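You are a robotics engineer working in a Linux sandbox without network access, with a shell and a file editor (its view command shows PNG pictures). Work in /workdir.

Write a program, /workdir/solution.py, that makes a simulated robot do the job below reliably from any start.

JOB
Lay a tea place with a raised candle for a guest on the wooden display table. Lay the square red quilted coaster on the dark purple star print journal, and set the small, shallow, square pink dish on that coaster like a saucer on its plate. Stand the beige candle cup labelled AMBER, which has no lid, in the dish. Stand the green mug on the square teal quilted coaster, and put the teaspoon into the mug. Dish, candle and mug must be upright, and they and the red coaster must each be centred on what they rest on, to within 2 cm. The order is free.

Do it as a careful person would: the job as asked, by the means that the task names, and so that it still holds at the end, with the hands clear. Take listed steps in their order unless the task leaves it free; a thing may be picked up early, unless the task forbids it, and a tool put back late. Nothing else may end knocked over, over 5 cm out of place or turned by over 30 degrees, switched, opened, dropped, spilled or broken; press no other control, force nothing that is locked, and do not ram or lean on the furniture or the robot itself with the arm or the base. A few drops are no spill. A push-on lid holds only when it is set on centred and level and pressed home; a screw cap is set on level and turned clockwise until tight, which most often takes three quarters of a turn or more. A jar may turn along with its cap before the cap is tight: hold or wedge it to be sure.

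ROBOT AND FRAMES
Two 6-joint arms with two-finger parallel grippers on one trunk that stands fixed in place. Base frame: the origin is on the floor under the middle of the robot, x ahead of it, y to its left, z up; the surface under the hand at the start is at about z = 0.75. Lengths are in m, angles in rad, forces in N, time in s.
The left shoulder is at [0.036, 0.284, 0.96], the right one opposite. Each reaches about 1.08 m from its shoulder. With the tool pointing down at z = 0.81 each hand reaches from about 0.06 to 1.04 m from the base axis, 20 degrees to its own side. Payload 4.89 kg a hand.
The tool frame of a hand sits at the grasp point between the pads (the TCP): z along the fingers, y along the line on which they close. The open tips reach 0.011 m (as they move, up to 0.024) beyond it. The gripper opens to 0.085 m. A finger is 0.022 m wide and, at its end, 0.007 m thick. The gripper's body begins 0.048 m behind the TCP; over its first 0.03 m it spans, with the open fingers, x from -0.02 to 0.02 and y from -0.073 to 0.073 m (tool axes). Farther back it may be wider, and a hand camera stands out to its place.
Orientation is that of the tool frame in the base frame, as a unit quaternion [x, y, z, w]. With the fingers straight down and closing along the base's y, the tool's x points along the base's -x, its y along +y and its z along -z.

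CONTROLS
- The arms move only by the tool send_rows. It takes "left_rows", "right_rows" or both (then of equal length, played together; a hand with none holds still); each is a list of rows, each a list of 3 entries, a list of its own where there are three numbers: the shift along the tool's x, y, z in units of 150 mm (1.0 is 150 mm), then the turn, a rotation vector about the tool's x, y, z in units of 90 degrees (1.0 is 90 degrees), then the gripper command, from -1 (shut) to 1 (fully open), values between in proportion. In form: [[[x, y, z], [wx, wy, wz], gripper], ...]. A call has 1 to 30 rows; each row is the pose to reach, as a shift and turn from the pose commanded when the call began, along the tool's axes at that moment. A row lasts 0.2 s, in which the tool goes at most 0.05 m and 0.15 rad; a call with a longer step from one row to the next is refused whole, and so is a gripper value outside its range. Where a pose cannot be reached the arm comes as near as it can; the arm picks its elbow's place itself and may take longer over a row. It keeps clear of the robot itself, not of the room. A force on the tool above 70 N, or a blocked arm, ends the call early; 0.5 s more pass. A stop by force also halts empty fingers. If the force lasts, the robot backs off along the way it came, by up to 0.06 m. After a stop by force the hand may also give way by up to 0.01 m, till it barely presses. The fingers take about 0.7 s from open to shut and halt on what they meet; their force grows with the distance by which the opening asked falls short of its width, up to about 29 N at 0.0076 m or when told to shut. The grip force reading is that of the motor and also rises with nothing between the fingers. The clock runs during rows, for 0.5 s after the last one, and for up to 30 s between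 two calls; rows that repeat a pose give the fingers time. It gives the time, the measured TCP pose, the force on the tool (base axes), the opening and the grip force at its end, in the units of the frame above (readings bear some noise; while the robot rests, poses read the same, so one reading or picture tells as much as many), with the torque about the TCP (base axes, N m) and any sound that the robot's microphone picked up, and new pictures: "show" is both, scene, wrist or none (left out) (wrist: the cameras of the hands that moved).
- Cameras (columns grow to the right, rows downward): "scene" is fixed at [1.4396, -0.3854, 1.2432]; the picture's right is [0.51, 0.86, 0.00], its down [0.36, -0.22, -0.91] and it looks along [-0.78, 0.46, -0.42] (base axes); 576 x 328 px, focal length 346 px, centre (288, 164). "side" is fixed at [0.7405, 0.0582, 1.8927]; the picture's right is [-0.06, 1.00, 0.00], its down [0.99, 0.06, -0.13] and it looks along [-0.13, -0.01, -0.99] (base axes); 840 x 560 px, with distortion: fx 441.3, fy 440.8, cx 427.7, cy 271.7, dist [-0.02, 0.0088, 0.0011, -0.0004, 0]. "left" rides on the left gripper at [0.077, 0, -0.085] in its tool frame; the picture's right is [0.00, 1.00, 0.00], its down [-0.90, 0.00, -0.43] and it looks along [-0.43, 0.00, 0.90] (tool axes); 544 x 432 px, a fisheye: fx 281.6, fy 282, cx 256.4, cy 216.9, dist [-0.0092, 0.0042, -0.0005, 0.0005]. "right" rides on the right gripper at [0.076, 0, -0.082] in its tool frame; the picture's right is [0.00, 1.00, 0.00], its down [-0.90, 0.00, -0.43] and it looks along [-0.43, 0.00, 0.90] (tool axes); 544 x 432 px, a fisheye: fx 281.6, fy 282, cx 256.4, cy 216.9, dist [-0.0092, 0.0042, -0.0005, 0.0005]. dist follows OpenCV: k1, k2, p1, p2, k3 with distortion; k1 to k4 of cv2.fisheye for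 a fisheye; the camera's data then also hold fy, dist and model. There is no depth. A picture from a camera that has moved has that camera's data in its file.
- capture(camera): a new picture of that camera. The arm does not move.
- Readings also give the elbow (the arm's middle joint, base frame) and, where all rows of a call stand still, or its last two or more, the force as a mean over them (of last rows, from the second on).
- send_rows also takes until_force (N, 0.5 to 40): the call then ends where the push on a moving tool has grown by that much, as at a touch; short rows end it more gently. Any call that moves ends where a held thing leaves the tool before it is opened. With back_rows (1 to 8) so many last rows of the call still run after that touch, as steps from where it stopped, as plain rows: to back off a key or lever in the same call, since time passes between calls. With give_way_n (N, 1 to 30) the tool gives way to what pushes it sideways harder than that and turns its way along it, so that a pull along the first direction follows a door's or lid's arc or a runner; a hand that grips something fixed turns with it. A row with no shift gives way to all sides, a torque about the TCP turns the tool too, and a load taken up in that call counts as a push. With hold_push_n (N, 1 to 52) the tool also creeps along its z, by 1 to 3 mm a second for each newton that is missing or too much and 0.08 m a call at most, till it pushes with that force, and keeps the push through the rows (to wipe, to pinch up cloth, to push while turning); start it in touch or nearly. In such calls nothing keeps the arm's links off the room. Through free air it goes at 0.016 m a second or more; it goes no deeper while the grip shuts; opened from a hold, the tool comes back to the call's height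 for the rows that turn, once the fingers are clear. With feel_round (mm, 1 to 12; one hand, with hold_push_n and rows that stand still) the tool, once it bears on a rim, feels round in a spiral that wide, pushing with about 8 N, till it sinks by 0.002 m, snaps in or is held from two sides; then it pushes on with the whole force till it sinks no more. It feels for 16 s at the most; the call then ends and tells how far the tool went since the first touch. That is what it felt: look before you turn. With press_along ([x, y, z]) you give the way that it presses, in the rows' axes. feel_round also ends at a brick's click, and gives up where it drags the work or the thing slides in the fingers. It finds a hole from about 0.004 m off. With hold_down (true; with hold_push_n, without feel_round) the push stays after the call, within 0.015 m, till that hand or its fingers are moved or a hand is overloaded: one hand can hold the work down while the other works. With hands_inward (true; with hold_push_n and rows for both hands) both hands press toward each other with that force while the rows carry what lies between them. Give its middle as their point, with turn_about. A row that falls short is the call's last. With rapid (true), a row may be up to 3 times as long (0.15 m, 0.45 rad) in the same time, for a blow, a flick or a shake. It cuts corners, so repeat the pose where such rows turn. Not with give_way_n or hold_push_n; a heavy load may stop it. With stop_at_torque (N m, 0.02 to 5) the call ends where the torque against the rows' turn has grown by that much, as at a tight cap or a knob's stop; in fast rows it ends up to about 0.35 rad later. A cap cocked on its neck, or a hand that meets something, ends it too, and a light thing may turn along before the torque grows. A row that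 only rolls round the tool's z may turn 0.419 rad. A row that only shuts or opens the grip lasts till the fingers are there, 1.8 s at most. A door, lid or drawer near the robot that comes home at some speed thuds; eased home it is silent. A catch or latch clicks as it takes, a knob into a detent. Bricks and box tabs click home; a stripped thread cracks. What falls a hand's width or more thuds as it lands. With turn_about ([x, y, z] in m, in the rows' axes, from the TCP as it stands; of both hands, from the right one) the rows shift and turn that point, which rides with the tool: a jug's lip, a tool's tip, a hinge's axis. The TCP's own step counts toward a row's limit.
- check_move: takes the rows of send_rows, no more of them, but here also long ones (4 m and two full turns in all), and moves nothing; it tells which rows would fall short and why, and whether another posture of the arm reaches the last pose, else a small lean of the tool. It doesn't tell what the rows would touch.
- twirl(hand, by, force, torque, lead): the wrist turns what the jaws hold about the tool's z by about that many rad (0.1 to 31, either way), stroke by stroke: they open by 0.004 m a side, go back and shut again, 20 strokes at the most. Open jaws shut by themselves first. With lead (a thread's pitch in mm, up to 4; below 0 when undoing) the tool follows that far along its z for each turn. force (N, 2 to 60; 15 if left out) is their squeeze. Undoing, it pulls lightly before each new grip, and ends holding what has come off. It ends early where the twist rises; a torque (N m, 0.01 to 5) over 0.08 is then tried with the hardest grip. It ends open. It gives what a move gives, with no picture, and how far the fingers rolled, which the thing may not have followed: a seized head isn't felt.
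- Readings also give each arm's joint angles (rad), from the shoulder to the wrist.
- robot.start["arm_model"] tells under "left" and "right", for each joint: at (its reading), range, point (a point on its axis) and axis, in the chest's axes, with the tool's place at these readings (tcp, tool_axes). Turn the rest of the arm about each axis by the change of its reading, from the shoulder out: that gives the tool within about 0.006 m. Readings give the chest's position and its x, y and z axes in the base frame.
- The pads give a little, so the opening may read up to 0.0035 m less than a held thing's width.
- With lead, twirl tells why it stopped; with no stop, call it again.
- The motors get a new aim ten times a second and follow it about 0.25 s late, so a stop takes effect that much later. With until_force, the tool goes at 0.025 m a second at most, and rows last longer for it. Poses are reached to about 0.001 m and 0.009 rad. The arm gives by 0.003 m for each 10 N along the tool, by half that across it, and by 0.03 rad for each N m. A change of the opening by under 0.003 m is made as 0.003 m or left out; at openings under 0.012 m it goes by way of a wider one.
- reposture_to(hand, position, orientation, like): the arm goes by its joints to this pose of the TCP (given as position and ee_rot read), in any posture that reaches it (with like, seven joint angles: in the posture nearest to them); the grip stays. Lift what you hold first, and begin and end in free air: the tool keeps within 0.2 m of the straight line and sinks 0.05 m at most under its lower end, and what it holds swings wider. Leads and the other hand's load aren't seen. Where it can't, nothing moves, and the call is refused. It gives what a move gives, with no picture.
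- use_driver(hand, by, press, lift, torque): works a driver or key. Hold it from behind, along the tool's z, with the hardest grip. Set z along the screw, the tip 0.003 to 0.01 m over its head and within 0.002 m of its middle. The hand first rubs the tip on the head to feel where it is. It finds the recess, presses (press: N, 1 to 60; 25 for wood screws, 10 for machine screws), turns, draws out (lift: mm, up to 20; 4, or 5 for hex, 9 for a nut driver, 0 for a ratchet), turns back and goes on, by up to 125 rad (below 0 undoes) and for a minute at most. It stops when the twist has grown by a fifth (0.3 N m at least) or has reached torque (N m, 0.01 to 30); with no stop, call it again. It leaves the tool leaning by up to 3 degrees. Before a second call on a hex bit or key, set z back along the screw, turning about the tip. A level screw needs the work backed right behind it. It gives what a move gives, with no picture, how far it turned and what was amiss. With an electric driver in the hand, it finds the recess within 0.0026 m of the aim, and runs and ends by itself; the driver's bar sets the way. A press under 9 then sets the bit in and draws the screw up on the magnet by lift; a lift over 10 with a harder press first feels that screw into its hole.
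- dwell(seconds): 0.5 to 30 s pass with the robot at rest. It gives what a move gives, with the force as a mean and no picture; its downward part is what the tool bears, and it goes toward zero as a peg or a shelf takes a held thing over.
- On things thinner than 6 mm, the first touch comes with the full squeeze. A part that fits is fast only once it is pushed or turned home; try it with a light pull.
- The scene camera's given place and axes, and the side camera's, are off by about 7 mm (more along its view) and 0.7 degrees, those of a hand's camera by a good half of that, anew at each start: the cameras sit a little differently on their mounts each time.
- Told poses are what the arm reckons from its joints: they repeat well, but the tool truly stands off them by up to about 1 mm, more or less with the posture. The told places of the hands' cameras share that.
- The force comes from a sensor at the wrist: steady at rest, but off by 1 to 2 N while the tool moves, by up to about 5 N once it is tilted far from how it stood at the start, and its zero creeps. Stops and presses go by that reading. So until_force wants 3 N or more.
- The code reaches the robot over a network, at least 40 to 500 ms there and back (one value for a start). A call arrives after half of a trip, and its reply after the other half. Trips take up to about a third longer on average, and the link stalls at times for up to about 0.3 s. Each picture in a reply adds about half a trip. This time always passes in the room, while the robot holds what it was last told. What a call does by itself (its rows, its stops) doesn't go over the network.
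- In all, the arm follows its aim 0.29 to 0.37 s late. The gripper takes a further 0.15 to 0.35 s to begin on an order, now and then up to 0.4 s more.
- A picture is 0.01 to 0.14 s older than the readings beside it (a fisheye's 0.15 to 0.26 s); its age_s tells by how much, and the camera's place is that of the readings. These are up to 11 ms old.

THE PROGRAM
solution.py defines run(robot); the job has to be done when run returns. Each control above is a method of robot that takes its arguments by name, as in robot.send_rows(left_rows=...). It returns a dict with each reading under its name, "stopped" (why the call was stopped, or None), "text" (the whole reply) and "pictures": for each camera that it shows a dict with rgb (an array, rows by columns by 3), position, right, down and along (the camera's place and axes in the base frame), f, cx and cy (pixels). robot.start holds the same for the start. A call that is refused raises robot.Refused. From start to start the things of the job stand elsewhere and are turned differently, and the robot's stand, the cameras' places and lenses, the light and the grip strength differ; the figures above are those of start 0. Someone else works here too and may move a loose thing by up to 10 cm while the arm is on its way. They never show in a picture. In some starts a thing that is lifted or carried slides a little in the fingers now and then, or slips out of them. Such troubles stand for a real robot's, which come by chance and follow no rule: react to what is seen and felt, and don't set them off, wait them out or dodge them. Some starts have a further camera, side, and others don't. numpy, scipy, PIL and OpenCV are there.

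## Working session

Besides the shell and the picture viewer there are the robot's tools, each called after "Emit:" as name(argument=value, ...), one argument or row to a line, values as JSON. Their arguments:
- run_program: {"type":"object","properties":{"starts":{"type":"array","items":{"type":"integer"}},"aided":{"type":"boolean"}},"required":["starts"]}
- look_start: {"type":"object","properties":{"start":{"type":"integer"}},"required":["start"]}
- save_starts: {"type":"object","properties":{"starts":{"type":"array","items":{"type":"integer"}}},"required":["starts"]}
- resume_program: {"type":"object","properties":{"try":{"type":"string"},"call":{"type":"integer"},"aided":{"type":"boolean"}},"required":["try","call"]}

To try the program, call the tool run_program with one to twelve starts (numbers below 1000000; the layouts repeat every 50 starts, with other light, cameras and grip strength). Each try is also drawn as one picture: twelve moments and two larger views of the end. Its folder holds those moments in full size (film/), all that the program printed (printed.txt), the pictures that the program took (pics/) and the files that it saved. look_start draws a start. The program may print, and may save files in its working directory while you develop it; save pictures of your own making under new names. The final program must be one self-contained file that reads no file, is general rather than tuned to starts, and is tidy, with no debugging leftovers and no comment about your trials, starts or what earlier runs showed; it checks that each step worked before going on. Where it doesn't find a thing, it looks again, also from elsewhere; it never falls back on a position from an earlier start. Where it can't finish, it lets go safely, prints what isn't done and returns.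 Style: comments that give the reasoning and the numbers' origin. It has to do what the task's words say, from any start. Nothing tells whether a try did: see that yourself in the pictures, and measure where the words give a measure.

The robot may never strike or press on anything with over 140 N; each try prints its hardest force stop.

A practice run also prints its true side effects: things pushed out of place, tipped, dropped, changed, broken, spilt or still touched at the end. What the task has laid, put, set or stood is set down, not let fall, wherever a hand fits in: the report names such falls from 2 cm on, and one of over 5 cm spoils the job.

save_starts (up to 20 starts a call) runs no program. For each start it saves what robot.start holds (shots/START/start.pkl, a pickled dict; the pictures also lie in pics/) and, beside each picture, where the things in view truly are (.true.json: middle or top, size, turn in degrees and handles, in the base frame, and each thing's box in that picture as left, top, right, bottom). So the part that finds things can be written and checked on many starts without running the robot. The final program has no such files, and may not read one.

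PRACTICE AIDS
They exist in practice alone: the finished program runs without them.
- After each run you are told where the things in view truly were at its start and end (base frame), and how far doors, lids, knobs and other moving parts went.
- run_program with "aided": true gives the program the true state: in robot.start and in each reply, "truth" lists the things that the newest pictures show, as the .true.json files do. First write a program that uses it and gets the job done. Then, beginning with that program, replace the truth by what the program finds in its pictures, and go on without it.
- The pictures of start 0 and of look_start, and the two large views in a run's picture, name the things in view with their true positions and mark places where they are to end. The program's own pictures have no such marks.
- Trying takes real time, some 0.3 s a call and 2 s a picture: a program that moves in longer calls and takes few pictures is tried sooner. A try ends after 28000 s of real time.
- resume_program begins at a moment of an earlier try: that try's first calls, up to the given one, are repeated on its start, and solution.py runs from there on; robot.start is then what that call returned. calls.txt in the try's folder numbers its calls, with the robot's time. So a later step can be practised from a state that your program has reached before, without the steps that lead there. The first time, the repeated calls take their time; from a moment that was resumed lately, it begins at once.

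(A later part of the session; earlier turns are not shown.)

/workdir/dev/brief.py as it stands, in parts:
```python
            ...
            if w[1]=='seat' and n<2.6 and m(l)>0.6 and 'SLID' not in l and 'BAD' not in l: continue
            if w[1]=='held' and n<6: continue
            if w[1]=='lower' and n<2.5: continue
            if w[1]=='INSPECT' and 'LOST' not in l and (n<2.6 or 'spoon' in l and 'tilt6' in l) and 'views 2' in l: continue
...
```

```bash
cd /workdir/dev; sed -i "s/            if w\[1\]=='held' and n<6: continue/            if w[1]=='held' and max(nums(l.split(' tilt')[0]))<5: continue/; s/if w\[1\]=='lower' and n<2.5: continue/if w[1]=='lower' and n<2.5 and 'None' not in l: continue/" brief.py; python3 brief.py 14 3,12 | cut -c1-3800; python3 brief.py 14 21 | cut -c1-1500;  python3 brief.py 14 27 | cut -c1-1700
```

```text
== 014_start3
92 SURVEY unsure ['candle', 'dish'] | 138 PLAN red on None left g18 t0 w70 | 170 MOVED red [0.1 -14.5] m0.89 now red[1.0 0.8] | 170 follow red[1.0 0.8] m0.89 b0.4 NOT OK | 170 PLAN red on journal left+right g2 t0 w162 | 198 lower [5.6] | 203 TROUBLE red coaster: the fingers did not come down beside it | 218 PLAN mug on teal left g29 t0 w78 | 234 MOVED mug [81.3 -49.2] m0.83 now mug[0.1 1.4] yaw-19 | 234 follow mug[0.1 1.4] yaw-19 m0.83 b0.4 NOT OK | 234 TROUBLE mug: something has been moved | 251 PLAN red on None left g18 t0 w70 | 284 MOVED red [1.7 -12.0] m0.90 now red[1.5 -0.2] | 284 follow red[1.5 -0.2] m0.90 b0.4 NOT OK | 284 PLAN red on journal left+right g5 t0 w162 | 347 support journal[2.1] m0.52 b0.5 | 399 INSPECT red LOST views 4 | 399 PLAN mug on teal right g29 t0 w78 | 423 lower None | 438 seat mug[-0.4 -0.4 -8.9] tilt2 m0.65 d5.8 SLID now mug[-0.3 -0.2 -1.0] tilt2 | 457 PLAN spoon on mug right g28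 t35f w8 | 501 STOP stopped in row 9 (right hand): the held thing left the tool; the commanded pose is now the measured one | 501 ASIDE | 501 WIDTH [0.0] | 506 follow spoon[-8.9 3.6 -163.4] yaw-33 tilt122 m0.00 binf | 506 TROUBLE teaspoon: stopped in row 9 (right hand): the held thing left the tool | 539 INSPECT spoon LOST views 4 | 639 SURVEY unsure ['candle', 'dish', 'journal', 'spoon'] | 791 INSPECT spoon LOST views 8 | 791 PLAN dish on red right g11 t15 w80 | 816 lower None | 838 MOVED journal [5.8 3.3] m0.61 now journal[-4.5 -2.3] yaw-3 | 843 MOVED journal [-6.6 -2.8] m0.89 now journal[2.1 0.5] | 875 PLAN candle on dish left g13 t40 w68 | 899 lower None | 905 seat candle[1.7 0.2 -0.6] m0.33 d3.0 BAD SEAT | 905 ASIDE | 919 TROUBLE candle: it has slid too far in the fingers | 924 PLAN candle on dish left g14 t40 w68 | 948 lower None | 956 seat candle[1.8 0.3 -0.3] m0.30 d1.3 BAD SEAT | 956 ASIDE | 972 TROUBLE candle: it has slid too far in the fingers | 977 PLAN candle on dish left g13 t40f w68 | 1004 lower None | 1009 STOP stopped in row 8 (left hand): the held thing left the tool; the commanded pose is now the measured one | 1009 ASIDE | 1009 WIDTH [56.7] | 1014 MOVED candle [26.2 -14.4 -40.5] m0.99 now candle[1.6 1.3] | 1014 follow candle[1.6 1.3] m0.99 b0.2 NOT OK | 1014 TROUBLE candle: stopped in row 8 (left hand): the held thing left the tool | 1026 PLAN candle on dish left g17 t48f w68 | 1052 lower None | 1058 seat candle[1.5 1.9 -0.5] m0.57 d4.0 SLID now candle[1.3 1.8 7.2] | 1061 seat candle[1.3 1.5 8.0] m0.64 d0.9 | 1065 seat candle[0.6 1.8 7.0] m0.65 d1.5 | 1068 seat candle[0.7 1.5 7.2] m0.66 d1.5 | 1072 seat candle[0.4 0.9 7.0] m0.67 d1.2 | 1075 seat candle[0.7 1.9 7.6] m0.68 d1.8 | 1077 seat candle[0.3 1.7 8.3] m0.67 d1.8 | 1080 seat candle[-0.1 2.2 7.3]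 m0.75 d4.2 SLID now candle[-0.6 1.9 3.6] | 1083 seat candle[0.0 1.6 3.5] m0.75 d2.3 | 1086 seat candle[-0.7 0.6 3.7] m0.69 d0.5 | 1088 seat candle[-0.9 1.0 3.5] m0.71 d0.9 | 1099 support dish[1.7 -0.6] m0.55 b0.8 | 1106 lower [-3.5] | 1221 SURVEY journal[2.8 0.8] unsure ['spoon'] | 1316 INSPECT spoon LOST views 8 | 1419 SURVEY journal[2.8 0.1] unsure ['spoon'] | 1526 INSPECT spoon LOST views 8 | 1630 SURVEY unsure ['spoon'] | 1728 INSPECT spoon LOST views 8 | 1734 END left ['spoon'] failures {'red': 1, 'mug': 1, 'dish': 0, 'candle': 3, 'spoon': 1}
== 014_start12
99 SURVEY unsure ['candle'] | 136 INSPECT candle[-2.0 -3.0] views 2 | 136 PLAN red on journal left+right g23 t0 w162 | 206 support journal[0.9 -1.9] m0.53 b0.6 | 220 PLAN mug on teal left g28 t0 w78 | 242 STALE mug[-89.5 6.6] yaw1 m0.07 b0.2 | 242 follow mug[-89.5 6.6] yaw1 m0.07 b0.2 NOT OK | 242 TROUBLE mug: something has been moved | 266 INSPECT mug[0.8 -1.4] yaw1 views 3 | 266 PLAN dish on red right g10 t0 w80 | 294 lower None | 343 TROUBLE candle: there is no room to handle it | 343 PLAN mug on teal left g28 t0 w78 | 368 lower None | 399 PLAN spoon on mug left g25 t0 w8 | 455 MOVED mug [-4.0 -10.1] m0.75 now mug[4.1 10.2] yaw-4 | 455 STALE mug[4.1 10.2] yaw-4 m0.75 b1.2 | 458 STALE mug[4.1 10.2] yaw-4 m0.71 b1.2 | 460 STALE mug[4.1 10.2] yaw-4 m0.50 b0.6 | 463 MOVED mug [8.6 9.4] m0.68 now mug[-4.5 0.8] yaw-1 | 479 MOVED teal [89.4 46.6] m0.86 now teal[-90.5 -47.8] yaw30 | 479 MOVED mug [-4.3 -1.0 -2.2] m0.60 now mug[-0.2 1.7 2.2] yaw51 | 479 STALE teal[-90.5 -47.8] yaw30 m0.86 b1.7 | 483 STALE teal[-90.5 -47.8] yaw30 m0.92 b20.0 | 485 STALE teal[-90.5 -47.8] yaw30 m0.88 b20.0 | 488 STALE teal[-90.5 -47.8] yaw30 m0.77 b20.0 | 492 STALE teal[-90.5 -47.8] yaw30 m0.00 binf | 494 STALE teal[-90.5 -47.8] yaw30 m0.00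 binf | 499 STALE teal[-90.5 -47.8] yaw30 m0.00 binf | 502 STALE teal[-90.5 -47.8] yaw30 m0.00 binf | 505 STALE teal[-90.5 -47.8] yaw30 m0.00 binf | 508 STALE teal[-90.5 -47.8] yaw30 m0.00 binf | 512 MOVED teal [-89.3 -47.1] m0.78 now teal[-1.2 -0.7] yaw1 | 512 MOVED mug [-0.8 3.2 2.2] m0.85 now mug[0.6 -1.5] yaw-162 | 532 STOP stopped in row 11 (left hand): the held thing left the tool; the commanded pose is now the measured one | 532 ASIDE | 532 WIDTH [0.0] | 537 follow spoon[59.8 5.3 -104.5] yaw-37 tilt5 m0.00 binf | 537 TROUBLE teaspoon: stopped in row 11 (left hand): the held thing left the tool | 570 MOVED spoon [59.7 6.2 -97.5] m0.95 now spoon[0.2 -0.9 -7.0] yaw1 tilt5 | 584 INSPECT spoon[0.1 -0.6 -7.0] yaw1 tilt5 views 2 | 584 MAKE ROOM | 584 TROUBLE candle: there is no room to handle it | 584 MAKE ROOM | 584 TROUBLE teaspoon: there is no room to handle it | 584 MAKE ROOM | 584 TROUBLE candle: there is no room to handle it | 584 MAKE ROOM | 584 TROUBLE teaspoon: there is no room to handle it | 584 MAKE ROOM | 584 TROUBLE candle: there is no room to handle it | 686 SURVEY spoon[-0.4 -0.7 -7.0] yaw1 candle[-2.0 -3.0] unsure ['candle'] | 727 INSPECT candle[-2.1 -3.3] views 2 | 727 MAKE ROOM | 727 TROUBLE teaspoon: there is no room to handle it | 830 SURVEY spoon[0.1 -1.1 -7.0] yaw2 candle[-2.1 -3.3] unsure ['candle'] | 868 INSPECT candle[-3.0 -1.7] views 2 | 868 MAKE ROOM | 868 TROUBLE candle: there is no room to handle it | 868 MAKE ROOM | 868 TROUBLE teaspoon: there is no room to handle it | 868 MAKE ROOM | 868 TROUBLE candle: there is no room to handle it | 868 MAKE ROOM | 868 TROUBLE teaspoon: there is no room to handle it | 868 MAKE ROOM | 868 TROUBLE candle: there is no room to handle it | 868 MAKE ROOM | 868 TROUBLE teaspoon: there is no room to handle it | 868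 MAKE ROOM | 868 TROUBLE candle: there is no room to handle it | 980 SURVEY spoon[0.0 0.1 -7.0] candle[-3.0 -1.7] unsure ['candle'] | 1042 INSPECT candle LOST views 2 | 1042 MAKE ROOM | 1042 TROUBLE teaspoon: there is no room to handle it | 1140 SURVEY spoon[0.3 -0.0 -7.0] unsure ['candle'] | 1140 INSPECT candle LOST views 0 | 1140 MAKE ROOM | 1140 TROUBLE teaspoon: there is no room to handle it | 1140 MAKE ROOM | 1140 TROUBLE teaspoon: there is no room to handle it | 1140 MAKE ROOM | 1140 TROUBLE teaspoon: there is no room to handle it | 1140 MAKE ROOM | 1140 TROUBLE teaspoon: there is no room to handle it | 1168 END left ['candle', 'spoon'] failures {'red': 0, 'mug': 1, 'dish': 0, 'candle': 8, 'spoon': 12}
== 014_start21
91 SURVEY unsure [] | 91 PLAN red on journal left+right g24 t0 w162 | 126 MOVED journal [0.5 -9.3] m0.85 now journal[1.3 8.3] | 126 STALE journal[1.3 8.3] m0.85 b1.6 | 126 TROUBLE red coaster: something has been moved | 135 PLAN mug on teal left g29 t0 w78 | 158 lower None | 188 PLAN spoon on mug right g31 t35f w8 | 214 WIDTH [0.0] | 218 MOVED spoon [-15.2 5.1] m0.87 now spoon[-0.8 -1.4] yaw-1 | 218 follow spoon[-0.8 -1.4] yaw-1 m0.87 b0.6 NOT OK | 218 TROUBLE teaspoon: it is not in the fingers | 231 PLAN red on journal left+right g24 t0 w162 | 244 MOVED journal [0.0 -10.0] m0.85 now journal[1.0 8.4] | 244 STALE journal[1.0 8.4] m0.85 b1.6 | 244 TROUBLE red coaster: something has been moved | 253 PLAN spoon on mug right g31 t35f w8 | 280 STOP stopped in row 1 (right hand): the held thing left the tool; the commanded pose is now the measured one | 280 WIDTH [0.0] | 284 MOVED spoon [-3.1 1.8] m0.90 now spoon[-0.9 -1.2] | 284 follow spoon[-0.9 -1.2] m0.90 b0.6 NOT OK | 284 TROUBLE teaspoon: it is not in the fingers | 297 PLAN red on journal left+right g24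 t0 w162 | 308 MOVED journal [0.0 -9.9] m0.85 now journal[0.9 8.4] | 308 STALE journal[0.9 8.4] m0.85 b1.6 | 308 TROUBLE red coaster: something has been moved | 318 PLAN spoon on mug right g31 t35f w8 | 344 WIDTH [0.0] | 349 MOVED spoon [58.1 -12.8] m0.91 now spoon[-2.0 -1.1 -1.0] yaw1 tilt5 | 349 follow spoon[-2.0 -1.1 -1.0] yaw1 tilt5 m0.91 b0.9 NOT OK | 349 TROUBLE teaspoon: it is not in the fingers | 362 PLAN red on journal 
== 014_start27
98 SURVEY unsure ['candle', 'dish'] | 143 PLAN red on journal left+right g24 t0 w162 | 236 PLAN mug on teal right g29 t0 w78 | 265 lower None | 280 seat mug[-0.2 -0.3 -0.3] yaw-3 m0.60 d1.1 | 306 PLAN dish on red right g13 t30 w4 | 331 lower None | 368 PLAN candle on dish left g-5 t61 w68 | 388 STOP stopped in row 17 (left hand): the arm was blocked; the commanded pose is now the measured one | 388 TROUBLE candle: stopped in row 17 (left hand): the arm was blocked | 388 PLAN spoon on mug left g31 t35f w8 | 465 lower None | 470 follow spoon[-2.9 -0.2 -64.0] yaw3 tilt63 m0.00 binf | 480 PLAN candle on dish left g-5 t67 w68 | 508 lower None | 515 seat candle[0.5 -1.0 -0.4] m0.22 d2.2 BAD SEAT | 515 ASIDE | 530 TROUBLE candle: it has slid too far in the fingers | 565 INSPECT candle[-1.7 -2.1] views 4 | 565 PLAN candle on dish left g-5 t67 w68 | 592 lower None | 598 seat candle[0.4 0.2] m0.22 d2.3 BAD SEAT | 598 ASIDE | 612 TROUBLE candle: it has slid too far in the fingers | 646 INSPECT candle[-1.2 -1.4] views 4 | 646 PLAN candle on dish left g-6 t61 w68 | 673 lower None | 678 seat candle[-0.2 -1.0 -0.2] m0.36 d1.9 BAD SEAT | 678 ASIDE | 692 TROUBLE candle: it has slid too far in the fingers | 805 SURVEY unsure ['candle', 'spoon'] | 911 INSPECT candle[-1.9 -1.8] views 8 | 958 INSPECT spoon LOST views 4 | 958 PLAN candle on dish left g0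 t48 w68 | 983 lower None | 989 seat candle[0.3 0.3 -0.3] m0.21 d2.1 BAD SEAT | 989 ASIDE | 1004 TROUBLE candle: it has slid too far in the fingers | 1037 INSPECT candle[-1.3 -1.7] views 4 | 1037 PLAN candle on dish left g3 t48 w68 | 1066 lower None | 1074 seat candle[0.2 -1.6 -0.3] m0.22 d1.3 BAD SEAT | 1074 ASIDE | 1090 TROUBLE candle: it has 
```

```bash
cd /workdir; wc -l src/*.py dev/*.py; cat src/a_geom.py src/b_view.py
```

```text
   217 src/a_geom.py
   225 src/b_view.py
   153 src/c_things.py
   180 src/cc_find.py
   127 src/d_world.py
   171 src/e_rig.py
   237 src/f_plan.py
   487 src/g_job.py
    77 dev/aided.py
    24 dev/brief.py
     3 dev/build.py
     5 dev/closeups.py
    62 dev/common.py
    23 dev/diag.py
     5 dev/ed.py
   105 dev/exp_clamp.py
    28 dev/feas.py
    29 dev/mapview.py
     5 dev/mont.py
    20 dev/offl.py
    11 dev/recs.py
    18 dev/resume_red.py
    11 dev/slices.py
  1797 dev/sol.py
    20 dev/t_bias.py
    12 dev/t_cand.py
    12 dev/t_dish.py
    20 dev/t_draw.py
    15 dev/t_find.py
     7 dev/t_held.py
     9 dev/t_lean.py
    10 dev/t_map.py
     6 dev/t_mask.py
    21 dev/t_route.py
    11 dev/t_spoon.py
    25 dev/t_track.py
    23 dev/t_watch.py
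    54 dev/xlib.py
  4265 total
import itertools
import math
from collections import namedtuple
from contextlib import suppress
from dataclasses import dataclass

import cv2
import numpy as np
from scipy import ndimage, optimize
from scipy.spatial import Delaunay
from scipy.spatial.transform import Rotation

HANDS = ("left", "right")
OTHER = {"left": "right", "right": "left"}
UP = np.array([0.0, 0.0, 1.0])
TABLE_Z = 0.75  # given; wherever a millimetre counts, the height is felt
OPEN = 0.085    # the jaws' full opening


# ---------------------------------------------------------------- poses
# A pose is a 4 x 4 matrix; most functions take stacks of them.

def unit(v):
    return v / np.maximum(np.linalg.norm(v, axis=-1, keepdims=True), 1e-12)


def pose(position=(0, 0, 0), axes=np.eye(3)):
    position, axes = np.asarray(position, float), np.asarray(axes, float)
    out = np.zeros(np.broadcast_shapes(position.shape[:-1], axes.shape[:-2]) + (4, 4))
    out[..., :3, :3], out[..., :3, 3], out[..., 3, 3] = axes, position, 1.0
    return out


def turn(vector):
    vector = np.asarray(vector, float)
    return Rotation.from_rotvec(vector.reshape(-1, 3)).as_matrix().reshape(vector.shape + (3,))


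def turn_vector(axes):
    return Rotation.from_matrix(axes.reshape(-1, 3, 3)).as_rotvec().reshape(axes.shape[:-1])


def yaw_turn(angle):
    return turn(np.multiply.outer(angle, UP))


def yaw_of(frame):
    return np.arctan2(frame[..., 1, 0], frame[..., 0, 0])


def heading(angle):
    return np.stack([np.cos(angle), np.sin(angle), np.zeros_like(angle, float)], -1)


def wrap(angle, period=2 * np.pi):
    return (angle + period / 2) % period - period / 2


def inverse(frame):
    back = np.swapaxes(frame[..., :3, :3], -1, -2)
    return pose(-np.einsum("...ij,...j->...i", back, frame[..., :3, 3]), back)


def apply(frame, points):
    """Points (n, 3) given in a frame, or in each of a stack of frames."""
    return points @ np.swapaxes(frame[..., :3, :3], -1, -2) + frame[..., None, :3, 3]


def shifted(frame, by):
    return pose(frame[..., :3, 3] + by, frame[..., :3, :3])


def tool_axes(azimuth, tilt=0.0, flip=0.0):
    """Fingers leaning by tilt from straight down toward the azimuth, closing on a level line.

    The hand camera is behind the fingers and looks toward the azimuth; flip = 1 turns the
    tool half round, which brings the camera to the upper side of a leaning hand.
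    """
    lean = turn(np.multiply.outer(-np.asarray(tilt, float), [0.0, 1.0, 0.0]))
    return yaw_turn(azimuth) @ lean @ np.diag([-1.0, 1.0, -1.0]) @ yaw_turn(np.pi * np.asarray(flip))


def levelled(frame, height):
    return pose((*frame[:2, 3], height), yaw_turn(yaw_of(frame)))


def between(a, b, shares):
    """Poses on the straight way from a to b; the shares become the last axis of the stack."""
    shares = np.asarray(shares, float)[:, None]
    swing = turn_vector(b[..., :3, :3] @ np.swapaxes(a[..., :3, :3], -1, -2))
    way = b[..., :3, 3] - a[..., :3, 3]
    return pose(a[..., None, :3, 3] + shares * way[..., None, :],
                turn(shares * swing[..., None, :]) @ a[..., None, :3, :3])


def grid(*choices):
    """All combinations of the choices, as one flat array for each."""
    return [c.ravel() for c in np.meshgrid(*[np.asarray(c, float) for c in choices], indexing="ij")]


# ---------------------------------------------------------------- the arm's shape

def fingertip(opening):
    """How far the tips reach past the TCP: they swing on 57 mm links, 11 mm open, 24 mm shut."""
    return math.sqrt(0.057 ** 2 - (opening / 2 - 0.006) ** 2) - 0.0327


def hand_balls(opening):
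    """The hand as balls (x, y, z, radius) in tool axes, measured in the other hand's pictures."""
    tip, half = fingertip(opening), opening / 2
    balls = []
    for side in (-1, 1):
        for x in (-0.0075, 0.0, 0.0075):  # a pad, 22 x 7 mm at its end
            balls.append((x, side * (half + 0.0035), tip - 0.0035, 0.0035))
        for x, back in itertools.product((-0.0045, 0.0045), (0.014, 0.028)):  # the finger behind it
            balls.append((x, side * (half + 0.007), tip - back, 0.007))
        knuckle = np.array([0.0, side * (half + 0.016), tip - 0.046, 0.015])
        elbow = np.array([0.0, side * (0.05 + half * 0.2), -0.06 - half * 0.55, 0.014])
        balls += [knuckle, (knuckle + elbow) / 2, elbow]
        balls.append((0.0, side * 0.018, -0.066, 0.02))  # the palm
    balls += [(0.0, 0.0, z, 0.04) for z in (-0.1, -0.13, -0.16)]
    balls += [(0.079, 0.0, -0.096, 0.022), (0.055, 0.0, -0.11, 0.012)]  # camera and stalk
    balls.append((-0.04, 0.0, -0.097, 0.024))  # a box on the body's other side
    return np.array(balls)


class Arm:
    """Closed-form kinematics. The right arm is solved as the mirror image of the left one."""

    # Balls along the links: (from point, to point, shares of the way, radius); radii as seen
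    # in pictures of the arm. The points are those that Arm.skeleton returns.
    LINKS = ((0, 1, np.linspace(0.3, 1, 5), 0.056), (1, 2, (0.5, 1.0), 0.058),
             (2, 3, np.linspace(0.15, 1, 9), 0.042), (3, 4, (-0.15, 0.3, 0.65), 0.04),
             (4, 5, (-0.3, 0.0, 0.35, 0.7), 0.042), (5, 6, (-0.12, 0.0, 0.12, 0.24), 0.041))
    LONG_LINK_BALLS = 16  # so many of them are on the upper arm and the forearm

    def __init__(self, hand, start):
        model = start["arm_model"][hand]
        self.mirror = np.array([1.0, 1.0 if hand == "left" else -1.0, 1.0])
        point = np.array(model["point"]) * self.mirror
        across = np.array(model["axis"][1]) * self.mirror * self.mirror[1]
        along_tool = np.array(model["tool_axes"][2]) * self.mirror
        self.base = point[0] + np.array(start["chest position"]) * self.mirror
        self.limits = np.delete(np.array(model["range"]), 2, axis=0)  # the third entry is no joint
        self.offsets = [(point[k] - point[0]) @ across for k in (1, 3, 5)]
        self.upper = np.linalg.norm(np.cross(point[3] - point[1], across))
        self.fore = np.linalg.norm(np.cross(point[4] - point[3], across))
        to_tcp = np.array(model["tcp"]) * self.mirror - point[5]
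        self.tool = to_tcp @ along_tool
        self.wrist = np.linalg.norm(np.cross(to_tcp, along_tool))

    def _mirrored(self, frame):
        signs = np.append(self.mirror, 1.0)
        return frame * signs[:, None] * signs

    def skeleton(self, joints):
        """Shoulder, both ends of the elbow, three wrist points and TCP; and the tool's pose."""
        q = [joints[..., k, None] for k in range(6)]
        ahead = heading(-joints[..., 0])
        across = np.cross(UP, ahead)

        def slope(angle):
            return np.sin(angle) * ahead + np.cos(angle) * UP

        shoulder = self.base + self.offsets[0] * across
        elbow = self.base + self.offsets[1] * across + self.upper * slope(q[1])
        wrist1 = elbow + self.fore * slope(q[1] + q[2])
        wrist2 = wrist1 + (self.offsets[2] - self.offsets[1]) * across
        axis5 = slope(q[1] + q[2] - q[3] + np.pi / 2)
        wrist3 = wrist2 + self.wrist * axis5
        z = np.cross(across, axis5) * np.sin(q[4]) - across * np.cos(q[4])
        x = np.cross(z, axis5) * np.sin(q[5]) - axis5 * np.cos(q[5])
        tcp = wrist3 + self.tool * z
        points = [shoulder, shoulder + self.upper * slope(q[1]), elbow, wrist1, wrist2, wrist3, tcp]
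        tool = pose(tcp, np.stack([x, np.cross(z, x), z], -1))
        return np.stack(points, -2) * self.mirror, self._mirrored(tool)

    def solve(self, tool):
        """Joint angles in the posture the arm starts in, and the reach to spare in m.

        The spare is negative where the pose is out of reach, close to a joint's end, or close to
        the wrist's singular line; a radian counts as 0.2 m in it.
        """
        tool = self._mirrored(tool)
        x, z = tool[..., :3, 0], tool[..., :3, 2]
        wrist3 = tool[..., :3, 3] - self.tool * z - self.base
        radius = np.maximum(np.hypot(wrist3[..., 0], wrist3[..., 1]), 0.2)
        q1 = np.arcsin(self.offsets[2] / radius) - np.arctan2(wrist3[..., 1], wrist3[..., 0])
        ahead = heading(-q1)
        across = np.cross(UP, ahead)
        axis5 = unit(np.cross(z, across))
        wrist2 = wrist3 - self.wrist * axis5
        out, high = (wrist2 * ahead).sum(-1), wrist2[..., 2]
        span = np.hypot(out, high)
        bend = (span ** 2 - self.upper ** 2 - self.fore ** 2) / (2 * self.upper * self.fore)
        q3 = np.arccos(np.clip(bend, -1, 1))
        q2 = np.arctan2(out, high) - np.arctan2(self.fore * np.sin(q3), self.upper + self.fore * np.cos(q3))
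        middle = self.limits[3].mean()
        q4 = middle + wrap(q2 + q3 + np.pi / 2 - np.arctan2((axis5 * ahead).sum(-1), axis5[..., 2]) - middle)
        q5 = np.arccos(np.clip(-(z * across).sum(-1), -1, 1))
        q6 = np.arctan2((x * np.cross(z, axis5)).sum(-1), -(x * axis5).sum(-1))
        joints = np.stack([q1, q2, q3, q4, q5, q6], -1)
        room = np.minimum(joints - self.limits[:, 0], self.limits[:, 1] - joints)
        room[..., 2] = self.limits[2, 1] - q3  # the stretched end is covered by the span
        room[..., 4] = np.minimum(q5, np.pi - q5) - 0.25
        spare = np.minimum(self.upper + self.fore - span - 0.002, 0.2 * (room.min(-1) - 0.03))
        return joints, np.minimum(spare, radius - 0.21)

    def link_balls(self, joints):
        """Middles (..., n, 3) and radii (n,) of the balls that cover the links."""
        points, _ = self.skeleton(joints)
        middles, radii = [], []
        for a, b, shares, radius in self.LINKS:
            for share in shares:
                middles.append(points[..., a, :] + share * (points[..., b, :] - points[..., a, :]))
                radii.append(radius)
        return np.stack(middles, -2), np.array(radii)


# ---------------------------------------------------------------- pictures

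# Each material's tint (see View._tint) as middles and spreads, read from pictures of it.
COLOURS = {
    "wood": [((0.0, 0.0, -0.2), (0.13, 0.16, 0.9))],
    "red": [((0.68, 0.39, -0.25), (0.33, 0.2, 0.6))],
    "teal": [((-0.92, 0.24, -0.25), (0.3, 0.16, 0.55))],
    "purple": [((-0.18, 0.8, -0.42), (0.16, 0.24, 0.45))],
    "pink": [((-0.15, 0.36, 0.52), (0.12, 0.12, 0.35)), ((-0.05, 0.36, 0.15), (0.12, 0.12, 0.4))],
    "beige": [((-0.22, 0.17, 0.4), (0.11, 0.11, 0.45)), ((-0.15, 0.07, 0.05), (0.08, 0.1, 0.4))],
    "green": [((-0.88, -0.33, -0.75), (0.4, 0.28, 0.8))],
    "steel": [((-0.32, 0.3, 0.0), (0.16, 0.17, 1.6))],
}
COLOURS["glaze"] = COLOURS["steel"] + COLOURS["green"]  # the mug's white inside and its rim
COLOURS["book"] = COLOURS["steel"] + COLOURS["purple"]  # the journal's pages and spine


class View:
    """One picture of a hand's fisheye camera."""

    def __init__(self, hand, picture, tool, opening, robot_balls, mounts):
        self.hand, self.tool, self.opening = hand, tool, opening
        self.robot_balls, self.mounts = robot_balls, mounts
        self.rgb = cv2.GaussianBlur(np.asarray(picture["rgb"], np.float32), (0, 0), 0.6)
        axes = np.stack([picture["right"], picture["down"], picture["along"]], -1)
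        self.told = pose(picture["position"], Rotation.from_matrix(axes).as_matrix())
        self.focal = np.array([picture["f"], picture["fy"]])
        self.centre = np.array([picture["cx"], picture["cy"]])
        self.bend = np.append(np.asarray(picture["dist"])[::-1], 1.0)
        self.mask_robot()
        self.tint, self.likes = self._tint(), {}

    @property
    def frame(self):
        """The camera's pose, with the error of its mount taken out."""
        return self.told @ self.mounts[self.hand]

    def pixels(self, local):
        side = np.maximum(np.hypot(local[..., 0], local[..., 1]), 1e-9)
        angle = np.arctan2(side, local[..., 2])
        return self.centre + self.focal * local[..., :2] * (angle * np.polyval(self.bend, angle ** 2) / side)[..., None]

    def project(self, points):
        frame = self.frame
        return self.pixels((points - frame[:3, 3]) @ frame[:3, :3])

    def local_rays(self, pixels):
        flat = (pixels - self.centre) / self.focal
        bent = np.linalg.norm(flat, axis=-1, keepdims=True)
        angle = bent
        for _ in range(4):
            angle = bent / np.polyval(self.bend, angle ** 2)
        return np.concatenate([unit(flat) * np.sin(angle), np.cos(angle)], -1)

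    def mask_robot(self):
        """Mark the pixels that show the room: inside the lens's circle and not on the robot."""
        mask = np.zeros(self.rgb.shape[:2], np.uint8)
        cv2.circle(mask, tuple(int(c) for c in self.centre), int(1.04 * self.focal[0]), 1, -1)
        to_camera = inverse(self.frame) @ self.tool
        tip, half = fingertip(self.opening), self.opening / 2
        # Cross sections (half width in x, y from and to, z) along a finger, its links and the palm.
        parts = (((0.011, half + 0.001, half + 0.01, tip), (0.011, half + 0.001, half + 0.018, tip - 0.04)),
                 ((0.017, half + 0.002, half + 0.028, tip - 0.045), (0.02, 0.014, 0.072, -0.08)),
                 ((0.02, -0.01, 0.022, -0.054), (0.038, -0.01, 0.035, -0.088)))
        for side, part in itertools.product((-1, 1), parts):
            corners = np.array([(x, side * y, z) for w, y0, y1, z in part for x in (-w, w) for y in (y0, y1)])
            halfway = (corners[:, None] + corners).reshape(-1, 3) / 2  # the fisheye bends straight edges
            cv2.fillConvexPoly(mask, cv2.convexHull(np.int32(self.pixels(apply(to_camera, halfway)))), 0)
        local = apply(inverse(self.frame), self.robot_balls[:, :3])
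        for spot, middle, radius in zip(self.pixels(local), local, self.robot_balls[:, 3]):
            if middle[2] > 0:
                size = 1.3 * self.focal[0] * np.arcsin(min(1.0, radius / np.linalg.norm(middle)))
                cv2.circle(mask, (int(spot[0]), int(spot[1])), int(size), 0, -1)
        self.valid = cv2.erode(mask, np.ones((5, 5), np.uint8), borderValue=0)

    def _tint(self):
        """Per pixel log(red / green), log(blue / green) and log brightness, less those of the wood.

        Measuring against the table takes out each picture's exposure and colour cast.
        """
        log = np.log(self.rgb + 8)
        tint = np.stack([log[..., 0] - log[..., 1], log[..., 2] - log[..., 1], log.mean(-1)], -1)
        wood = np.float32([0.38, -0.41, 4.72])  # the table's usual look, to begin with
        values, valid = self.from_above(Patch((0.3, -0.6), (1.05, 0.5), 0.005), TABLE_Z, tint)
        values = values[valid]
        for spread in (0.14, 0.08):
            like = values[np.abs(values - wood)[:, :2].max(-1) < spread]
            if len(like) > 150:
                wood = np.median(like, 0)
        return tint - wood

    def like(self, colour):
        """From 0 to 1 per pixel, how well it fits one of COLOURS."""
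        if colour not in self.likes:
            off = [((self.tint - np.float32(middle)) ** 2) @ np.float32(spread) ** -2 for middle, spread in COLOURS[colour]]
            self.likes[colour] = 1 / (1 + np.min(off, 0) ** 2)
        return self.likes[colour]

    def sample(self, pixels, image=None, how=cv2.INTER_LINEAR):
        """The image (by default the colours) at pixels (a, b, 2), and where that is valid."""
        pixels = np.ascontiguousarray(pixels, np.float32)
        values = cv2.remap(self.rgb if image is None else image, pixels, None, how)
        return values, cv2.remap(self.valid, pixels, None, cv2.INTER_NEAREST) > 0

    def at(self, points, image, how=cv2.INTER_LINEAR):
        """The image where a list of points appears, and where that is valid."""
        pixels = np.zeros((-(-len(points) // 1000) * 1000 + 1000, 2))  # remap wants a modest 2D table
        pixels[:len(points)] = self.project(points)
        values, valid = self.sample(pixels.reshape(-1, 1000, 2), image, how)
        return values.reshape((-1,) + image.shape[2:])[:len(points)], valid.ravel()[:len(points)]

    def from_above(self, patch, height, image=None):
        """The picture laid out flat on a level patch."""
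        return self.sample(self.project(patch.points(height)), image)


class Patch:
    """A level grid of square cells: rows run along x, columns along y."""

    def __init__(self, low, high, cell):
        self.low, self.cell = np.asarray(low, float)[:2], cell
        self.shape = tuple(np.round((np.asarray(high)[:2] - self.low) / cell).astype(int) + 1)

    def points(self, height):
        rows, columns = np.indices(self.shape, np.float32)
        return np.stack([self.low[0] + rows * self.cell, self.low[1] + columns * self.cell,
                         np.full(self.shape, height, np.float32)], -1)

    def place(self, index):
        return self.low + np.asarray(index) * self.cell


# All that the hands can reach of the table, with a margin.
AREA_LOW, AREA_HIGH = (0.18, -0.62), (1.2, 0.66)


def grey(rgb):
    return np.uint8(np.clip(rgb @ np.float32([0.4, 0.4, 0.2]), 0, 255))


def calibrate(views, mounts):
    """Find how the two hand cameras truly sit on their mounts, and store that in mounts.

    They are told to about 4 mm and 0.4 degrees, but the candle has only 2 mm of play in the dish.
    The arms' poses are good, so the mounts are shifted and turned until the rays to each spot
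    that was seen twice meet. Returns how many such pairs agree.
    """
    patch = Patch((0.2, -0.55), (1.1, 0.6), 0.00125)
    sift = cv2.SIFT_create(nfeatures=700, contrastThreshold=0.02)
    seen = []
    for view in views:
        # Laid flat on the table, the pictures look alike from every side.
        flat, valid = view.from_above(patch, TABLE_Z + 0.008)
        near = np.linalg.norm(patch.points(TABLE_Z) - view.frame[:3, 3], axis=-1) < 0.65
        keys, looks = sift.detectAndCompute(grey(flat), cv2.erode(np.uint8(valid & near), np.ones((11, 11))))
        if len(keys) < 5:
            continue
        # SIFT's doubled first octave sets its points off by a quarter of a pixel.
        spots = patch.place(np.array([k.pt[::-1] for k in keys]) - 0.25)
        spots = np.column_stack([spots, np.full(len(spots), TABLE_Z + 0.008)])
        seen.append((view, unit((spots - view.frame[:3, 3]) @ view.frame[:3, :3]), looks, spots))
    pairs = []
    for (i, a), (j, b) in itertools.combinations(enumerate(seen), 2):
        for best, second in cv2.BFMatcher().knnMatch(a[2], b[2], k=2):
            m, n = best.queryIdx, best.trainIdx
            if best.distance < 0.7 * second.distance and np.linalg.norm(a[3][m] - b[3][n]) < 0.06:
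                pairs.append((i, j, *a[1][m], *b[1][n]))
    if len(pairs) < 50:
        return 0
    pairs = np.array(pairs)
    first, second = pairs[:, 0].astype(int), pairs[:, 1].astype(int)
    told = np.array([s[0].told for s in seen])
    which = np.array([HANDS.index(s[0].hand) for s in seen])
    scale = np.tile([0.004] * 3 + [0.007] * 3, 2)

    def corrections(guess):
        guess = (guess * scale).reshape(2, 6)
        return pose(guess[:, :3], turn(guess[:, 3:]))

    def gaps(guess):
        frames = told @ corrections(guess)[which]
        a = np.einsum("nij,nj->ni", frames[first, :3, :3], pairs[:, 2:5])
        b = np.einsum("nij,nj->ni", frames[second, :3, :3], pairs[:, 5:8])
        return (unit(np.cross(a, b)) * (frames[second, :3, 3] - frames[first, :3, 3])).sum(-1)

    # Close neighbours match in great numbers but tell little, so every pair of views counts alike.
    _, group, counts = np.unique(pairs[:, :2], axis=0, return_inverse=True, return_counts=True)
    weight = np.sqrt(np.minimum(1.0, 15.0 / counts[group.ravel()]))
    guess = np.zeros(12)
    for noise in (0.004, 0.0015, 0.0007):
        def misfit(g, noise=noise):
            gap = gaps(g) / noise
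            return np.concatenate([weight * np.sign(gap) * np.sqrt(np.log1p(gap ** 2)), g])
        guess = optimize.least_squares(misfit, guess).x
    mounts.update(zip(HANDS, corrections(guess)))
    for view in views:
        view.mask_robot()
    return int((np.abs(gaps(guess)) < 0.001).sum())


def stereo_points(a, b):
    """Points on the surfaces that two views from side by side both show."""
    line = b.frame[:3, 3] - a.frame[:3, 3]
    x = unit(line)
    y = unit(np.cross(a.frame[:3, 2], x))
    z = np.cross(x, y)
    # Each row is one plane through both cameras, each column an angle within it, so a spot
    # keeps its row. The angular pitch is that of the fisheye's own pixels.
    pitch, reach = 1 / 280.0, 96
    swing, nod = np.meshgrid(np.arange(-300 - reach, 300) * pitch, np.arange(-220, 200) * pitch)
    rays = np.sin(swing)[..., None] * x + np.cos(swing)[..., None] * (
        np.sin(nod)[..., None] * y + np.cos(nod)[..., None] * z)
    (first, valid), (second, valid2) = [v.sample(v.pixels(rays @ v.frame[:3, :3])) for v in (a, b)]
    matcher = cv2.StereoSGBM_create(0, reach, 5, P1=500, P2=3000, disp12MaxDiff=1, preFilterCap=31,
                                    uniquenessRatio=12, speckleWindowSize=150, speckleRange=1,
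                                    mode=cv2.STEREO_SGBM_MODE_HH)
    shift = matcher.compute(np.uint8(first), np.uint8(second)) / 16.0
    rows, columns = np.nonzero(valid & (shift > 8))
    shift = shift[rows, columns]
    good = valid2[rows, np.clip(np.round(columns - shift).astype(int), 0, None)]
    rows, columns, apart = rows[good], columns[good], shift[good] * pitch
    distance = np.linalg.norm(line) * np.cos(swing[rows, columns] - apart) / np.sin(apart)
    return a.frame[:3, 3] + rays[rows, columns] * distance[:, None]
```

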